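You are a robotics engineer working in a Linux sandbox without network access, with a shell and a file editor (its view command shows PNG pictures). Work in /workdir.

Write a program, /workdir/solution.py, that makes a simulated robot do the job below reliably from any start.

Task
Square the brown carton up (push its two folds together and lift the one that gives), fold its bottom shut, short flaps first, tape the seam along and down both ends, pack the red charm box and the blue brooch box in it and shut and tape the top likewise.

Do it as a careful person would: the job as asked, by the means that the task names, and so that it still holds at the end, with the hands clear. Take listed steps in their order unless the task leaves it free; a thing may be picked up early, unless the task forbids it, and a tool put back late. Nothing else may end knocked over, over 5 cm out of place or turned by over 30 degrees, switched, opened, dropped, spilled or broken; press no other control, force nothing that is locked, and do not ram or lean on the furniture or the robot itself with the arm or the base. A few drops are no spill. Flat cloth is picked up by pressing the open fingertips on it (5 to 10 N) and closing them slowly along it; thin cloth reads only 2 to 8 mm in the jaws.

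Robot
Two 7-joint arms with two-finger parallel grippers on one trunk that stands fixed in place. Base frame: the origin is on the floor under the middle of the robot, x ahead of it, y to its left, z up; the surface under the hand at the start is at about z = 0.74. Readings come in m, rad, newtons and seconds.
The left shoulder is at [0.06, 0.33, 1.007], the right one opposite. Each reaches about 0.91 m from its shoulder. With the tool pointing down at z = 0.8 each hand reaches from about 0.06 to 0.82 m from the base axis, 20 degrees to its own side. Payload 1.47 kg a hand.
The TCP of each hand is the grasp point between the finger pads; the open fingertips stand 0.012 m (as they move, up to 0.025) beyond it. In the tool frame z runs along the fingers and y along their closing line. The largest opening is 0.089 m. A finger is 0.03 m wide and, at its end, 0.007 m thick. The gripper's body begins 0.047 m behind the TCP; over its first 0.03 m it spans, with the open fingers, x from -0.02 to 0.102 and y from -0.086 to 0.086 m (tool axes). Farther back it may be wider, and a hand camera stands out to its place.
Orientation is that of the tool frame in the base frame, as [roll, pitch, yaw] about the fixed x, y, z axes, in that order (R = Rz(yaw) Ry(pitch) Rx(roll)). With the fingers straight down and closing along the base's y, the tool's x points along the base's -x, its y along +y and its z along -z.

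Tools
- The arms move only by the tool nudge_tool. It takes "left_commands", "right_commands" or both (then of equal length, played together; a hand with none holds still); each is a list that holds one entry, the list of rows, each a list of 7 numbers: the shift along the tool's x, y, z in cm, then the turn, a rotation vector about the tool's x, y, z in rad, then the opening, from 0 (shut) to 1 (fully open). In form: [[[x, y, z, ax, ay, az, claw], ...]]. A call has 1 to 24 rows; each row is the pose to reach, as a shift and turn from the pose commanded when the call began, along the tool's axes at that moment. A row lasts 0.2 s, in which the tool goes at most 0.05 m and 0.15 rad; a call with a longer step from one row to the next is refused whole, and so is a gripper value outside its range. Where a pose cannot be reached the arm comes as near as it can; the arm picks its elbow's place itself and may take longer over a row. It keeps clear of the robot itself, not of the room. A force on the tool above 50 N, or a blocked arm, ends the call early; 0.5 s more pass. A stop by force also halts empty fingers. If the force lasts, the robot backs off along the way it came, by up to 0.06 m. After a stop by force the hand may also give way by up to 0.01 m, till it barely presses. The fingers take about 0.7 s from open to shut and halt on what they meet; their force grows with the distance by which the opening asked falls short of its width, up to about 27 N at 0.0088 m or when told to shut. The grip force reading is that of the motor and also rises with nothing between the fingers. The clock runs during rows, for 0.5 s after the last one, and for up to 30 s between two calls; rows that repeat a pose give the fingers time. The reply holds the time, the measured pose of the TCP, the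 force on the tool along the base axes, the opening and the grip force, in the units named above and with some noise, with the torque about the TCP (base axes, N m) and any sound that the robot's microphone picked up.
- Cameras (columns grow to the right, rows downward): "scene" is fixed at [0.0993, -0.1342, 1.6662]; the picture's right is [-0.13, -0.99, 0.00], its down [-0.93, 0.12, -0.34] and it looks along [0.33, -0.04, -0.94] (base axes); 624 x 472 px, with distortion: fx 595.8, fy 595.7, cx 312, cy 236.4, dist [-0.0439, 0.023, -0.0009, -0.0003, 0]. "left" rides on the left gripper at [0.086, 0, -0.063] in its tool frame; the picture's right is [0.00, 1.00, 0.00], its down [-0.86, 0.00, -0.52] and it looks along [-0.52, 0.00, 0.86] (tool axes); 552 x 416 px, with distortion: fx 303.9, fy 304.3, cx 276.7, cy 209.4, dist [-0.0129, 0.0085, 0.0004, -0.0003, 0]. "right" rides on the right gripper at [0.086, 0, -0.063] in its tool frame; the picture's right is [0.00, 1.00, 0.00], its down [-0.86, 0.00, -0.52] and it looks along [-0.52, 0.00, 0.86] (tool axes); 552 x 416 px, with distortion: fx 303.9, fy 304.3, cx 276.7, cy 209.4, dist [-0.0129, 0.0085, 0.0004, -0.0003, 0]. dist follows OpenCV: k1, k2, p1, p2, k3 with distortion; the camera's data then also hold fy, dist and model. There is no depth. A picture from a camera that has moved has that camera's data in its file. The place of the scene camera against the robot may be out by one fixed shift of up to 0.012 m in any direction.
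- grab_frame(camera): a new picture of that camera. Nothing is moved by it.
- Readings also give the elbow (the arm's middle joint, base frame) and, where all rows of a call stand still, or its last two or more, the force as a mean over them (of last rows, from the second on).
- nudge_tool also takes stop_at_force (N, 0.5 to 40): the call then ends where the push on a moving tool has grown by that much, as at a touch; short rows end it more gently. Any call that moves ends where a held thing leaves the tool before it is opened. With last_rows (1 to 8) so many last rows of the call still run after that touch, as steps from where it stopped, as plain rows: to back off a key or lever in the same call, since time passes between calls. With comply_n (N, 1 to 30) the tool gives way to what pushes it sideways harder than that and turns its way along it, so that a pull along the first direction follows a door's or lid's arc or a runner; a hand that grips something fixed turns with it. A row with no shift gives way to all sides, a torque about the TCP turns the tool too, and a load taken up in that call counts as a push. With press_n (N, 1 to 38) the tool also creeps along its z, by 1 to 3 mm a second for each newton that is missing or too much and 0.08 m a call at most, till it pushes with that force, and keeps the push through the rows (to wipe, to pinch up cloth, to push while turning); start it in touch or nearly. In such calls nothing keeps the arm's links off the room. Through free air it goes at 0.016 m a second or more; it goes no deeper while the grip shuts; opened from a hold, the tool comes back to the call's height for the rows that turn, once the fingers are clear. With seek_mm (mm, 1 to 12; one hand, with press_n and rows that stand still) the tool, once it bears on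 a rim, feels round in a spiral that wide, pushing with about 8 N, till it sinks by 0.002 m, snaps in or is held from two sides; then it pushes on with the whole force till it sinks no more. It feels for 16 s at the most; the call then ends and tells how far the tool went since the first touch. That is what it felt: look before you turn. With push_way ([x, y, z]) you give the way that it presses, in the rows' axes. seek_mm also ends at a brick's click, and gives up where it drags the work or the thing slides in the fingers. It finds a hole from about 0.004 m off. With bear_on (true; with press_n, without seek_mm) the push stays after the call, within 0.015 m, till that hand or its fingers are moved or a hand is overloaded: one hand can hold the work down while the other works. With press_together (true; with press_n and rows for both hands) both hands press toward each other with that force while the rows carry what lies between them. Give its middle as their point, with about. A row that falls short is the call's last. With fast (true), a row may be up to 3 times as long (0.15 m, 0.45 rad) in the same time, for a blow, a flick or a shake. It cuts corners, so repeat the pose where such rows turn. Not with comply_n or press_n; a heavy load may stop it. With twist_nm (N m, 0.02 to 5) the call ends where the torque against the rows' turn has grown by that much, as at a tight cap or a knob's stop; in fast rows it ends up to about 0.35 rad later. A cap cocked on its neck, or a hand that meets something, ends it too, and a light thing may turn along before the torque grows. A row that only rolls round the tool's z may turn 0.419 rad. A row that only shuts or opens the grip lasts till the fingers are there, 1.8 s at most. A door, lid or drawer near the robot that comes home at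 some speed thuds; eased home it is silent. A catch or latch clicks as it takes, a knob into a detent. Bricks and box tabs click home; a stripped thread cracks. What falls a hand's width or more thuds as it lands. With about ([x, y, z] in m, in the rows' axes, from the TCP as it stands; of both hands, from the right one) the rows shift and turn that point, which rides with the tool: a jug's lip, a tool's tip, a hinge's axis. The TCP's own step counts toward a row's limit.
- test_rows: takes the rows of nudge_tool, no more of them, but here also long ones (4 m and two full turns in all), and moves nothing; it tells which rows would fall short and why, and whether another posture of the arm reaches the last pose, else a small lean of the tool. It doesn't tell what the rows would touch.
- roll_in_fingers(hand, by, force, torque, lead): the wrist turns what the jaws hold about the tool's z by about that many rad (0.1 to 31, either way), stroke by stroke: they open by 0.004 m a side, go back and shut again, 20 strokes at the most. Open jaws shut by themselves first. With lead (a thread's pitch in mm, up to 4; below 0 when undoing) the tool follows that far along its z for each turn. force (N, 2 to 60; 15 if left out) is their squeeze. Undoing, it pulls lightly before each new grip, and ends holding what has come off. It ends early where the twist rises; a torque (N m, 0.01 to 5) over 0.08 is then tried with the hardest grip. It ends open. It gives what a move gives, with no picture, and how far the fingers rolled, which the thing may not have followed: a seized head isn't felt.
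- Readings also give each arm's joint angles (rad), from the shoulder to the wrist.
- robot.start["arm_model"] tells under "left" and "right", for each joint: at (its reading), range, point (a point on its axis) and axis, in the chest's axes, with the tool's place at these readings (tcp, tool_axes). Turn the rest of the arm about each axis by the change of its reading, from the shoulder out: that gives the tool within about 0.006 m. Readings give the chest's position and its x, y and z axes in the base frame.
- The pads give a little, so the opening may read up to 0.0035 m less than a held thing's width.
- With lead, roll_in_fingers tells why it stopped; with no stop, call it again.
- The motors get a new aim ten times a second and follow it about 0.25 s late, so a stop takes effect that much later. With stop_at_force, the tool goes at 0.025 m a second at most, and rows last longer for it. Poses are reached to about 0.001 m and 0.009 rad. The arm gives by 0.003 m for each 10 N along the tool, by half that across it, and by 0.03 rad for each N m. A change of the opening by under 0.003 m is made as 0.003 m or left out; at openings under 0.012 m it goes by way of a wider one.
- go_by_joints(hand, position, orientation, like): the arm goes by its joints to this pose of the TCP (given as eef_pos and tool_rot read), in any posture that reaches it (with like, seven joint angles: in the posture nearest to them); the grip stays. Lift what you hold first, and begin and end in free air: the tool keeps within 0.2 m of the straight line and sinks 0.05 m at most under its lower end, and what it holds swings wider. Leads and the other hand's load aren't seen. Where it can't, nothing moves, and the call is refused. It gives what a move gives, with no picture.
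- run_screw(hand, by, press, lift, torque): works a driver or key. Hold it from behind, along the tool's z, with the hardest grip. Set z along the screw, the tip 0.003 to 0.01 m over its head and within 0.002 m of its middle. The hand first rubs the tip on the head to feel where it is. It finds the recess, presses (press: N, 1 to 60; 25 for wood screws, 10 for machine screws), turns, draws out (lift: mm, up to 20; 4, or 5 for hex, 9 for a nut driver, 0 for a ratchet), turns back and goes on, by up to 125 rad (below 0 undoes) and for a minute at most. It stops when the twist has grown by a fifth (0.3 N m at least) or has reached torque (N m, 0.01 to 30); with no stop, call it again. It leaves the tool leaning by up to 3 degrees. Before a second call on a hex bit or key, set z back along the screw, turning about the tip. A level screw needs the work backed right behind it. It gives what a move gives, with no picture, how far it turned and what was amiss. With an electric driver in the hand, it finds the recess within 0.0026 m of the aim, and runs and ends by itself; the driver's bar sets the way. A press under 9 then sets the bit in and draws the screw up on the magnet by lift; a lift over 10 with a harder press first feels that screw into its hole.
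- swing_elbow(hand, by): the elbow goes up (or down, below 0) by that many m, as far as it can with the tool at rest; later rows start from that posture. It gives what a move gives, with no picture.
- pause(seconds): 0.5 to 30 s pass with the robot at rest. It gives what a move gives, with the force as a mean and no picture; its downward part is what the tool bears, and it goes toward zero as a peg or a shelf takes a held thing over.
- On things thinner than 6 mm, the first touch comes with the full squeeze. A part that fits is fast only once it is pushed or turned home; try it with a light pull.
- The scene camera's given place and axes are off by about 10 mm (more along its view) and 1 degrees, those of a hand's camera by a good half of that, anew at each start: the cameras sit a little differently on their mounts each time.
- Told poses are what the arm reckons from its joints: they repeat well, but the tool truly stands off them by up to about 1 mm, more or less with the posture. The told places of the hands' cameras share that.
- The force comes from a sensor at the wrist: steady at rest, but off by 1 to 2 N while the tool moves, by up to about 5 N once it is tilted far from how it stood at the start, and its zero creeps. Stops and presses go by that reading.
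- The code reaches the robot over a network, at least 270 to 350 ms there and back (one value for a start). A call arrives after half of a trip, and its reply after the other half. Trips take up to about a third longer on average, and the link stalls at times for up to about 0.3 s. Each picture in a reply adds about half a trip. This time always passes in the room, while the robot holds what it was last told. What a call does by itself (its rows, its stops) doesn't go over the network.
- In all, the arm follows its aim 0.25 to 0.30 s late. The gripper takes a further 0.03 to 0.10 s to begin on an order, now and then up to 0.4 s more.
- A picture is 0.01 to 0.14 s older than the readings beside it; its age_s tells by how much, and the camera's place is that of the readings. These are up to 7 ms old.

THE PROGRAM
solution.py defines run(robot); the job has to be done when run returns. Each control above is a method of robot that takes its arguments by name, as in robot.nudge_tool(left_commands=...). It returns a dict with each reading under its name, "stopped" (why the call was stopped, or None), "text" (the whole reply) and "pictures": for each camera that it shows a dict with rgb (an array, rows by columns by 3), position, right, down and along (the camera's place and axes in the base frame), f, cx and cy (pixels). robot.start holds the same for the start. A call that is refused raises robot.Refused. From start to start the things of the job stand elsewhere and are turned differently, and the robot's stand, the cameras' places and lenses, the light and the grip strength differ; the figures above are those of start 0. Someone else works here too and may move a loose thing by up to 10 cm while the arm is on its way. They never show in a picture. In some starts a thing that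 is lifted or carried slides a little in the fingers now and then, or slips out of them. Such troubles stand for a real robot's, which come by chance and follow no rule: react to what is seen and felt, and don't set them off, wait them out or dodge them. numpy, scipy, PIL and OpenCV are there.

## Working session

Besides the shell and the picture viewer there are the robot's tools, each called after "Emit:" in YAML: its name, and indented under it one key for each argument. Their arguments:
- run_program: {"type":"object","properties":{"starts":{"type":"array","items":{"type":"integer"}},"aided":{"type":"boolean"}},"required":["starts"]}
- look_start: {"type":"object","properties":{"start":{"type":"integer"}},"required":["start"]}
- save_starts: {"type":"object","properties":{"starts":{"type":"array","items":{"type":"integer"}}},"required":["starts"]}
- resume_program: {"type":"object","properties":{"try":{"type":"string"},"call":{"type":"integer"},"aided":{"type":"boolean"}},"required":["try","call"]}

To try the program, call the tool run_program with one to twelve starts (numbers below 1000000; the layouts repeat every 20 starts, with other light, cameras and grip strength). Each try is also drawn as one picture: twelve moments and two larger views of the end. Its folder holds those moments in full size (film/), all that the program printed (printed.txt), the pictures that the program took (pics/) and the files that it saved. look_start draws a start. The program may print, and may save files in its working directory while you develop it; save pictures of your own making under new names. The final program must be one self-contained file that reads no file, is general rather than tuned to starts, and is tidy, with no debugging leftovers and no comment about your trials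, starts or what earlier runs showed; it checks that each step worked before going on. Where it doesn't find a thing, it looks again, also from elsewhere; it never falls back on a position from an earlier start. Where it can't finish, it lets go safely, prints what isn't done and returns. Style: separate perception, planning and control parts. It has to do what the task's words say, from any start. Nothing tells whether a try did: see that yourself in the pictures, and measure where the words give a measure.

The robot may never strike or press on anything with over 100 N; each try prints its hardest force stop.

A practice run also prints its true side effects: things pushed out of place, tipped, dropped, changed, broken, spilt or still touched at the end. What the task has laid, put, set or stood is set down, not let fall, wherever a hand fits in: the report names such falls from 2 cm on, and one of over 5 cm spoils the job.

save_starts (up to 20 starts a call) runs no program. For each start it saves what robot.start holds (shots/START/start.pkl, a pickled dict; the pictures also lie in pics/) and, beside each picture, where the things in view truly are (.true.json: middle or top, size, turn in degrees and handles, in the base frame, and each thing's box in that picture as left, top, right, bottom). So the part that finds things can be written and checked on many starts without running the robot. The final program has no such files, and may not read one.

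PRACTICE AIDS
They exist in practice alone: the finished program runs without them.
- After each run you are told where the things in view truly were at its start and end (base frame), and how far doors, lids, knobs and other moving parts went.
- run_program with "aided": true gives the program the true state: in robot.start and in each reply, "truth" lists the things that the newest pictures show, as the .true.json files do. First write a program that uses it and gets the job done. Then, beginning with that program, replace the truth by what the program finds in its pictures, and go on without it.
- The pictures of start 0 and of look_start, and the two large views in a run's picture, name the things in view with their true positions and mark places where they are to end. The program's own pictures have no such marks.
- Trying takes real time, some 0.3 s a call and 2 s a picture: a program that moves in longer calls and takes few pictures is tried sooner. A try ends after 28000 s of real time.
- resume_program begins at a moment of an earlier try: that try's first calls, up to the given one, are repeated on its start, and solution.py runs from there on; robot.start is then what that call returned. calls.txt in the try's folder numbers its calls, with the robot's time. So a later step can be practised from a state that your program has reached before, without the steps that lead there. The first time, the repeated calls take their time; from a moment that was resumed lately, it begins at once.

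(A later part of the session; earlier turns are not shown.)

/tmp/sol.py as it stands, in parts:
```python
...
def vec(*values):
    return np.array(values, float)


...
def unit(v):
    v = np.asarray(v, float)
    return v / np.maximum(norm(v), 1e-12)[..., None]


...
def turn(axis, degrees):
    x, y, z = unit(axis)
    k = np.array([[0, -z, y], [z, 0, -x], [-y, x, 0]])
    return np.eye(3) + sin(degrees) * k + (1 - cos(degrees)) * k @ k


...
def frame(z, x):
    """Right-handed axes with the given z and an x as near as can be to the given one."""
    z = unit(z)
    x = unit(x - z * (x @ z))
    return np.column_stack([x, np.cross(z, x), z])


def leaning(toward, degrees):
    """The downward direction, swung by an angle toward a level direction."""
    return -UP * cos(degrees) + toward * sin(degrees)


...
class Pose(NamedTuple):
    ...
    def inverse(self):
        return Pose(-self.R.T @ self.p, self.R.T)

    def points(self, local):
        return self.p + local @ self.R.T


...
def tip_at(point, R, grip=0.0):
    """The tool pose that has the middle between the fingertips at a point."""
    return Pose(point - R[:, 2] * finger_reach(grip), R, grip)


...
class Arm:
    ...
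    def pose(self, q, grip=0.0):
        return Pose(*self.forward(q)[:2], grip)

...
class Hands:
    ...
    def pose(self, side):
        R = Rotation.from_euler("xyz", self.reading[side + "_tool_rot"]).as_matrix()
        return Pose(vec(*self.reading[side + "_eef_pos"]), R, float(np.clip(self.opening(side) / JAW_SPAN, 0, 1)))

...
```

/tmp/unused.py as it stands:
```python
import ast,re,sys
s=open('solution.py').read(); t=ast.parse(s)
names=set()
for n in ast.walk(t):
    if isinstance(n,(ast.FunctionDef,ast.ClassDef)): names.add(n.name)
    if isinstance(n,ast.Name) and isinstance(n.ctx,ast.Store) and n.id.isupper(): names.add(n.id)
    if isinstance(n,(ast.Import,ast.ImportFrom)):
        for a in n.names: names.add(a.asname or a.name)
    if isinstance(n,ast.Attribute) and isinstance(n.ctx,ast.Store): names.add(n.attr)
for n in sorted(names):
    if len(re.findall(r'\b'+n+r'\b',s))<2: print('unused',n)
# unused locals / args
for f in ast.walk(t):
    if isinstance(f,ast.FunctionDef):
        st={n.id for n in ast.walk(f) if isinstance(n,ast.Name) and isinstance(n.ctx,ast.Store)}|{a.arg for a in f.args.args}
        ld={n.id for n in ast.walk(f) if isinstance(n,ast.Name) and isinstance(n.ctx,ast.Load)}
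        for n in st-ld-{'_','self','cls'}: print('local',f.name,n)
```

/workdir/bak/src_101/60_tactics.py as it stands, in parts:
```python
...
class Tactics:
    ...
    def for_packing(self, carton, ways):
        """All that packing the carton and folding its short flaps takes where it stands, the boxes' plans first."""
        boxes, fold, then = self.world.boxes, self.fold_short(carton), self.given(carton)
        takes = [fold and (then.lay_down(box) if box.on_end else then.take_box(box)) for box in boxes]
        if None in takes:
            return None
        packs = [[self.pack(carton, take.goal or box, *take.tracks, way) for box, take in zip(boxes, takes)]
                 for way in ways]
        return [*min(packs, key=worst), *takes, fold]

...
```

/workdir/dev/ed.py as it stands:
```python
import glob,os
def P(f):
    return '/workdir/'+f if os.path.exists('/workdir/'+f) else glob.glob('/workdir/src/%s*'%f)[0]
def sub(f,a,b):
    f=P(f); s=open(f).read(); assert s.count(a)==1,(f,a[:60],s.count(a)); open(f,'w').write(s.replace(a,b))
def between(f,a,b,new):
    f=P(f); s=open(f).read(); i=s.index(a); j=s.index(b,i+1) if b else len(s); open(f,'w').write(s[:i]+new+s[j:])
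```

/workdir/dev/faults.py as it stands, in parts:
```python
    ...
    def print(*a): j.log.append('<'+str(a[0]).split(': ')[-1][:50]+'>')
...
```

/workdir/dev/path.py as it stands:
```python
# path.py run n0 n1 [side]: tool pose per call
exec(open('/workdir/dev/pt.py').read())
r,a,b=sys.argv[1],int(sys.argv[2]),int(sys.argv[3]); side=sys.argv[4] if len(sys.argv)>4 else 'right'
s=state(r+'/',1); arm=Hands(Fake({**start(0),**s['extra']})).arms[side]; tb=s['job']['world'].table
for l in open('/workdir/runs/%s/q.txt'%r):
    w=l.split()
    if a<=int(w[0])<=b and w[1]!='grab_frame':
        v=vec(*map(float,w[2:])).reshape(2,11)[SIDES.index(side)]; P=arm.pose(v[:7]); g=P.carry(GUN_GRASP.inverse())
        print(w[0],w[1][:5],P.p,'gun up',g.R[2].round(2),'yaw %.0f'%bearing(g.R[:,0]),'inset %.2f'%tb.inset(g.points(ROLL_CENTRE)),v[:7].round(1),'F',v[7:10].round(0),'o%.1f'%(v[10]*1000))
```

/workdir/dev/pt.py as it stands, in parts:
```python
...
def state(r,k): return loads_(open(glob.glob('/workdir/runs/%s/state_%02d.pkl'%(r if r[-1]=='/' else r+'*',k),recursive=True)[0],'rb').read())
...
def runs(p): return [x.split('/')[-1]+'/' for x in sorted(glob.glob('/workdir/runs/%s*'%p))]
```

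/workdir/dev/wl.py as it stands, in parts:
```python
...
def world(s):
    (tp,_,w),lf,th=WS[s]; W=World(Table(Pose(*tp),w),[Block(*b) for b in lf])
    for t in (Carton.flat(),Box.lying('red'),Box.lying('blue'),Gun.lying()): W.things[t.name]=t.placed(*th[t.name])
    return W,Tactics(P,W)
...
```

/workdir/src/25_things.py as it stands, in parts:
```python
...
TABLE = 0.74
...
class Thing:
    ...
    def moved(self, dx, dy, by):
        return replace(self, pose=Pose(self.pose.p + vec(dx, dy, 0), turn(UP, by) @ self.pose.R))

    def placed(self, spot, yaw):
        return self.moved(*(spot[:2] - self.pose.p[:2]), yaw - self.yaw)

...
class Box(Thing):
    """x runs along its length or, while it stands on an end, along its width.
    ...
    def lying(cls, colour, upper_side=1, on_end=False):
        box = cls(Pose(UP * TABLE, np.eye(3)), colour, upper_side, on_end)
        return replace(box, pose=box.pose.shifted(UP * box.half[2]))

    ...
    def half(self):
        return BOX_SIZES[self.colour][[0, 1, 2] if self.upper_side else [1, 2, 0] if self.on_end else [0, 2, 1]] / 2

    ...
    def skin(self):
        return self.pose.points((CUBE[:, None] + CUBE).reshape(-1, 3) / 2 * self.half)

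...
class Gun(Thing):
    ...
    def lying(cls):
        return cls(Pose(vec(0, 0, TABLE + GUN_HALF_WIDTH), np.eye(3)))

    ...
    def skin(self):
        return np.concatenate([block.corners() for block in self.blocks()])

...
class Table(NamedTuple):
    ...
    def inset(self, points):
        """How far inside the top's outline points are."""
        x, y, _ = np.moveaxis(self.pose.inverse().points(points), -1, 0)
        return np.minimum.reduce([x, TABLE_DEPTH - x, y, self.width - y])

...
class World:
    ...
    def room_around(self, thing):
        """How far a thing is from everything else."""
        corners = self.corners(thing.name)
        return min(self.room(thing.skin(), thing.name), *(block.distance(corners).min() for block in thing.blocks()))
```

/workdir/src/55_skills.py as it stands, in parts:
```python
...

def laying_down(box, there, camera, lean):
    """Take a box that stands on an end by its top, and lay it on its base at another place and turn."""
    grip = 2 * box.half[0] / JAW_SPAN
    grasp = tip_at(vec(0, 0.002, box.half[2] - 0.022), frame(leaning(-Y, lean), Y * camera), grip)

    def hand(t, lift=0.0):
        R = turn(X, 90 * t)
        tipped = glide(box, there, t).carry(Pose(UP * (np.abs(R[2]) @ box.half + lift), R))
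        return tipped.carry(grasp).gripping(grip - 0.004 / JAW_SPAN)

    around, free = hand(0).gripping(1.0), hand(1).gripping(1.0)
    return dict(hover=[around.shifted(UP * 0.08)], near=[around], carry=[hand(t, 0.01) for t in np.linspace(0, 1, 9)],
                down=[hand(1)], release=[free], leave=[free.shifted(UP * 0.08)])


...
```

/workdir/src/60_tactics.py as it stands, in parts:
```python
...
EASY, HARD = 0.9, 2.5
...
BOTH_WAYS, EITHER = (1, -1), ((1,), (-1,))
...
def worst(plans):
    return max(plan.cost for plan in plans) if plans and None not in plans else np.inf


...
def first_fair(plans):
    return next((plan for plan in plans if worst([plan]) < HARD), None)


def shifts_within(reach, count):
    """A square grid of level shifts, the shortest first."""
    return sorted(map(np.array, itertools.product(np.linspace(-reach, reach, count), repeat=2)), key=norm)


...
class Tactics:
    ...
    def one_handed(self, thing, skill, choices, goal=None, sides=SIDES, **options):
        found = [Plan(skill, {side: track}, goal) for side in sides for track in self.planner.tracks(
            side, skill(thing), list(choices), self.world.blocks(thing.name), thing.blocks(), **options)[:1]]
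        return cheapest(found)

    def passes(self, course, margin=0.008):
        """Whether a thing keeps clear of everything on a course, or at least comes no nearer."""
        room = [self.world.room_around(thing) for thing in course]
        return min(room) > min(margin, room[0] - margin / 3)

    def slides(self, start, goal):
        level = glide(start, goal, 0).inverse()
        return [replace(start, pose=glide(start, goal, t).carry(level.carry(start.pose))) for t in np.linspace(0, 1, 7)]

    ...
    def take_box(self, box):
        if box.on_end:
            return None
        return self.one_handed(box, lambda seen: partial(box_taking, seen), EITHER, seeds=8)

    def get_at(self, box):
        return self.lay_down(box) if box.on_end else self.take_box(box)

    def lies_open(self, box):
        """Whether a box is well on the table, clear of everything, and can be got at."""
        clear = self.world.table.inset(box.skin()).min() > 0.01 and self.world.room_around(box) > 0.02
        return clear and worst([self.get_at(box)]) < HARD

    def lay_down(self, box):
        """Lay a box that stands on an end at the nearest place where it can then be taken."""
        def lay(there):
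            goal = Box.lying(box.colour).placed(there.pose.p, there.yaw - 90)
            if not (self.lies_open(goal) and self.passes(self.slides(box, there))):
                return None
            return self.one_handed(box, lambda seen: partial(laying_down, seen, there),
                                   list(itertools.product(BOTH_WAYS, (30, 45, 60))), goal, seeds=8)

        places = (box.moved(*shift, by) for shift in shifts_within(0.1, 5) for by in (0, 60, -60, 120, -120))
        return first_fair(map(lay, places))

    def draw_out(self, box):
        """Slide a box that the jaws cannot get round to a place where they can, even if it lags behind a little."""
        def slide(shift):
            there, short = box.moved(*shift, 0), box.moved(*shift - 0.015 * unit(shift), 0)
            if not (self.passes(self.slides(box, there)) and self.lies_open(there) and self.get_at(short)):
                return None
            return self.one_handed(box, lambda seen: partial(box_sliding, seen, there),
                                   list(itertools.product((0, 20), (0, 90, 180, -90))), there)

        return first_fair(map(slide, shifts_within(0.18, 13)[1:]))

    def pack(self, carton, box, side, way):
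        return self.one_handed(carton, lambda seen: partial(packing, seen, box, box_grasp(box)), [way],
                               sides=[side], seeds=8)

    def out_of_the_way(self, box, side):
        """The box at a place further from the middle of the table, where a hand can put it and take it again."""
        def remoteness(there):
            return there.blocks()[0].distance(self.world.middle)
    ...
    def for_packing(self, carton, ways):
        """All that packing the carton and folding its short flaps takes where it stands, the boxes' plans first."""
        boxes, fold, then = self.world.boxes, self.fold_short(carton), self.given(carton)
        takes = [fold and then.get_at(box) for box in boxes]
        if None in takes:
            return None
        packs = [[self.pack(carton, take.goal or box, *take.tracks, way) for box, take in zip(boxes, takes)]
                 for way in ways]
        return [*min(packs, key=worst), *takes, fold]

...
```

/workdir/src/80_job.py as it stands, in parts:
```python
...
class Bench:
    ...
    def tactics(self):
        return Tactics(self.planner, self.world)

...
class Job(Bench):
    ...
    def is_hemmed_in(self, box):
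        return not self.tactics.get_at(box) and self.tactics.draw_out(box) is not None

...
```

```bash
cd /workdir && pkill -f faults.py; cat /tmp/a.txt; echo; cat /tmp/b.txt; echo; python3 - <<'E'
exec(open('dev/ed.py').read())
between('60_','    def get_at(self, box):','    def pack(self','''    def lies_open(self, box):
        """Whether a box is well on the table, clear of everything, and can be taken."""
        clear = self.world.table.inset(box.skin()).min() > 0.01 and self.world.room_around(box) > 0.02
        return clear and worst([self.take_box(box)]) < HARD

    def lay_down(self, box):
        """Lay a box that stands on an end, lid up if possible, at the nearest place where it can then be taken."""
        def ways(upper_side):
            return list(itertools.product([upper_side], BOTH_WAYS, (30, 45, 60)))

        def reaching(*way):
            return {stage: laying_down(box, box, *way)[stage] for stage in ("hover", "near")}

        def lay(upper_side, there):
            goal = Box.lying(box.colour, upper_side).placed(there.pose.p, there.yaw - 90)
            if not (self.lies_open(goal) and self.passes(self.slides(box, there))):
                return None
            return self.one_handed(box, lambda seen: partial(laying_down, seen, there), ways(upper_side), goal, seeds=8)

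        upper_sides = [up for up in BOTH_WAYS if self.one_handed(box, lambda seen: reaching, ways(up), seeds=8)]
        places = [box.moved(*shift, by) for shift in shifts_within(0.1, 5) for by in (0, 60, -60, 120, -120)]
        return first_fair(lay(upper_side, there) for upper_side in upper_sides for there in places)

    def draw_out(self, box):
        """Slide a box that the jaws cannot get round to a place where they can, even if it lags behind a little."""
        def slide(shift):
            there, short = box.moved(*shift, 0), box.moved(*shift - 0.015 * unit(shift), 0)
            if not (self.lies_open(there) and self.take_box(short) and self.passes(self.slides(box, there))):
                return None
            return self.one_handed(box, lambda seen: partial(box_sliding, seen, there),
                                   list(itertools.product((0, 20), (0, 90, 180, -90))), there)

        return first_fair(map(slide, shifts_within(0.18, 13)[1:]))

''')
sub('60_','''[fold and then.get_at(box) for box in boxes]''','''[fold and (then.lay_down(box) if box.on_end else then.take_box(box)) for box in boxes]''')
sub('55_','''def laying_down(box, there, camera, lean):
    """Take a box that stands on an end by its top, and lay it on its base at another place and turn."""''','''def laying_down(box, there, upper_side, camera, lean):
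    """Take a box that stands on an end by its top, and lay it flat at another place and turn."""''')
sub('55_','''    grasp = tip_at(vec(0, 0.002, box.half[2] - 0.022), frame(leaning(-Y, lean), Y * camera), grip)''','''    spot = vec(0, 0.002 * upper_side, box.half[2] - 0.022)
    grasp = tip_at(spot, frame(leaning(-Y * upper_side, lean), Y * camera), grip)''')
sub('55_','R = turn(X, 90 * t)','R = turn(X, 90 * upper_side * t)')
sub('80_','return not self.tactics.get_at(box) and self','return not (box.on_end or self.tactics.take_box(box)) and self')
E
awk 'length>120' src/*.py; (timeout 560 python3 dev/faults.py db 9 12 0:3 062 > /tmp/a.txt 2>&1 & timeout 560 python3 dev/faults.py db 9 12 0:3 052 > /tmp/b.txt 2>&1 ; wait); cat /tmp/a.txt; echo; cat /tmp/b.txt
```

```text
ok16 ok10 ok18 ok99 ok10 ok10 ok15 ok14 ok39 ok3 ok2 ok2 ok15 ok11 ok12 ok11 ok9 ok66 ok17 ok8 ok16 ok47 ok7 ok7 ok7 ok8 ok8 ok16 ok10 
ok57 ok12 ok98 ok17 ok10 ok9 ok20 ok19 ok150 ok15 ok8 ok8 ok11 ok10 ok10 ok7 ok7 ok8 
ok19 ok7 ok28 ok36 ok7 ok7 ok66 ok10 ok25 ok2 ok1 ok2 ok9 ok9 ok9 ok10 ok10 ok30 ok33 ok8 ok16 ok49 ok8 ok13 ok8 ok9 ok9 ok17 ok22 ok27 ok9 ok9 ok18 ok11 ok23 ok11 
ok18 ok7 ok53 ok7 ok7 ok7 ok75 ok17 ok9 ok20 ok8 ok9 ok12 ok11 ok19 ok8 ok8 ok18 
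 21 0 False 85s DROP0 no room at the carton> no room at the carton> no room at the carton> no room at the carton>
ok11 ok10 ok83 
```

```bash
cd /workdir && cat > /tmp/t.py <<'E'
exec(open('/workdir/dev/pt.py').read())
import re
for r in runs('097')+runs('102'):
    tb=state(r,1)['job']['world'].table; L=open('/workdir/runs/'+r+'log.txt').read().split('\n'); out=[]
    for i,l in enumerate(L):
        if ' DROP ' in l and '#' in l:
            p=vec(*map(float,l.split('at [')[1].strip(']').split())); q=tb.pose.inverse().points(p)
            out.append('%s x%.2f y%.2f/%.2f z%.2f'%(l.split('DROP ')[1][0]+l.split('leg ')[1][0],q[0],q[1],tb.width-q[1],p[2]-TABLE))
    print(r[:3],r[9:12],' | '.join(out),'NOTFOUND' if 'not found' in ' '.join(L[-14:]) else '')
E
python3 /tmp/t.py; python3 dev/path.py 102_start210 650 659 | cut -c1-100
```

```text
097 200 t0 x0.37 y0.57/0.22 z0.29 NOTFOUND
097 201 t1 x0.28 y0.38/0.41 z0.33 | r0 x0.28 y0.74/0.04 z0.23 | b0 x0.20 y0.54/0.25 z0.22 | t1 x0.38 y0.45/0.34 z0.22 
097 202 t0 x0.41 y0.66/0.13 z0.46 | r0 x0.33 y0.52/0.27 z0.26 | b0 x0.25 y0.62/0.17 z0.21 | t1 x0.16 y0.23/0.56 z0.20 
097 203 t1 x0.27 y0.12/0.67 z0.12 | r0 x0.27 y0.67/0.11 z0.27 | b0 x0.13 y0.35/0.44 z0.22 | t1 x0.23 y0.45/0.34 z0.31 
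097 204 t1 x0.31 y0.14/0.64 z0.21 | r0 x0.16 y0.44/0.34 z0.22 | b0 x0.27 y0.49/0.29 z0.24 | t1 x0.18 y0.38/0.41 z0.32 
097 206 t0 x0.45 y0.46/0.33 z0.29 
097 208 t0 x0.37 y0.57/0.22 z0.32 | r0 x0.25 y0.39/0.40 z0.22 | b0 x0.27 y0.60/0.19 z0.27 | t1 x0.29 y0.23/0.56 z0.38 
097 210 t1 x0.29 y0.36/0.42 z0.32 | b0 x0.15 y0.53/0.25 z0.24 NOTFOUND
097 211 t1 x0.33 y0.21/0.58 z0.32 | r0 x0.26 y0.62/0.17 z0.22 | b0 x0.27 y0.57/0.22 z0.25 | t0 x0.41 y0.10/0.69 z0.17 
097 213 t1 x0.32 y0.06/0.72 z0.13 NOTFOUND
097 215 t0 x0.40 y0.59/0.20 z0.32 | r0 x0.28 y0.61/0.18 z0.28 | b0 x0.13 y0.70/0.09 z0.24 | t0 x0.42 y0.66/0.13 z0.27 
097 218 t0 x0.41 y0.44/0.35 z0.29 
102 165 t0 x0.31 y0.24/0.54 z0.19 | r0 x0.22 y0.52/0.26 z0.24 | b0 x0.20 y0.61/0.18 z0.24 | t0 x0.39 y0.29/0.49 z0.16 
102 167 t1 x0.09 y0.14/0.65 z0.32 | r0 x0.28 y0.63/0.15 z0.19 | b0 x0.21 y0.67/0.12 z0.27 | t1 x0.19 y0.27/0.52 z0.34 
102 169 t0 x0.33 y0.61/0.17 z0.29 NOTFOUND
102 172 t0 x0.39 y0.53/0.26 z0.23 
102 174 t1 x0.46 y0.08/0.71 z0.14 | r0 x0.32 y0.68/0.11 z0.17 | b0 x0.27 y0.49/0.30 z0.22 | t1 x0.32 y0.17/0.62 z0.19 
102 176 t1 x0.27 y0.12/0.66 z0.12 | r0 x0.28 y0.62/0.16 z0.20 | b0 x0.20 y0.40/0.39 z0.22 | t1 x0.27 y0.12/0.66 z0.12 
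102 179 t1 x0.32 y0.03/0.75 z0.13 | b0 x0.33 y0.69/0.09 z0.32 | t0 x0.43 y0.12/0.66 z0.55 
102 200 t0 x0.40 y0.54/0.25 z0.29 | r0 x0.24 y0.59/0.20 z0.20 | b0 x0.16 y0.42/0.37 z0.22 | t0 x0.31 y0.23/0.56 z0.26 
102 201 t1 x0.28 y0.39/0.39 z0.33 | r0 x0.19 y0.74/0.05 z0.27 NOTFOUND
102 202 t0 x0.45 y0.23/0.56 z0.75 | r0 x0.37 y0.61/0.18 z0.24 
102 210 t1 x0.29 y0.37/0.42 z0.32 | r0 x0.14 y0.51/0.28 z0.22 | b0 x0.14 y0.43/0.36 z0.22 | t1 x0.34 y0.44/0.35 z0.22 NOTFOUND
102 211 t1 x0.34 y0.19/0.60 z0.28 | r0 x0.37 y0.70/0.09 z0.29 | b0 x0.28 y0.55/0.24 z0.28 | t0 x0.41 y0.11/0.68 z0.19 
650 nudge [ 0.642 -0.15   1.16 ] gun up [-1.    0.09  0.  ] yaw 20 inset 0.29 [-0.2  0.9  0.8  0.4  
651 go_by [ 0.642 -0.15   1.16 ] gun up [-1.    0.09  0.  ] yaw 20 inset 0.29 [-0.2  0.9  0.8  0.4  
652 go_by [ 0.642 -0.151  1.16 ] gun up [-1.    0.09  0.  ] yaw 21 inset 0.29 [-0.2  0.9  0.8  0.4  
653 go_by [ 0.642 -0.149  1.16 ] gun up [-1.    0.09  0.  ] yaw 21 inset 0.29 [-0.2  0.9  0.8  0.4  
654 go_by [ 0.642 -0.15   1.16 ] gun up [-1.    0.09  0.  ] yaw 21 inset 0.29 [-0.2  0.9  0.8  0.4  
655 go_by [ 0.642 -0.15   1.16 ] gun up [-1.    0.09  0.  ] yaw 21 inset 0.29 [-0.2  0.9  0.8  0.4  
656 go_by [ 0.611 -0.237  1.167] gun up [-0.94  0.02  0.33] yaw -71 inset 0.30 [-0.3  0.5  0.5  0.8 
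657 go_by [ 0.538 -0.385  1.18 ] gun up [-0.88 -0.02  0.48] yaw -93 inset 0.14 [-0.4  0.2  0.2  1.3 
658 go_by [ 0.424 -0.496  1.193] gun up [-0.88  0.05  0.48] yaw -104 inset 0.03 [-0.5 -0.2 -0.1  1.6
659 go_by [ 0.399 -0.51   1.186] gun up [-0.89  0.04  0.46] yaw -106 inset 0.02 [-0.5 -0.2 -0.1  1.7
```

```bash
cd /workdir && awk 'length>120' src/*.py | head; cat src/*.py > solution.py; python3 /tmp/unused.py solution.py; wc -l solution.py; python3 -c "import ast;ast.parse(open('solution.py').read())"; cp solution.py bak/solution_108.py; rm -rf bak/src_108; cp -r src bak/src_108
```

```text
local likely_places score
3057 solution.py
```

```bash
cd /workdir && (time timeout 550 python3 dev/dry.py 0 3) 2>&1 | tail -30
```

```text
0 n465 129s drag squa tipp 1.5 shor carr carr long gun_ 1.2 TAPE 2.0 yyy tipp tipp carr box_ pack box_ pack shor carr long gun_ 1.2 TAPE 0.7 yyy
3 n449 57s drag squa tipp 1.0 shor carr long 1.1 gun_ TAPE 1.8 .........yy tipp tipp carr box_ pack box_ pack shor carr long gun_ TAPE 1.0 y.........y

real	3m8.004s
user	3m5.234s
sys	0m0.370s
```

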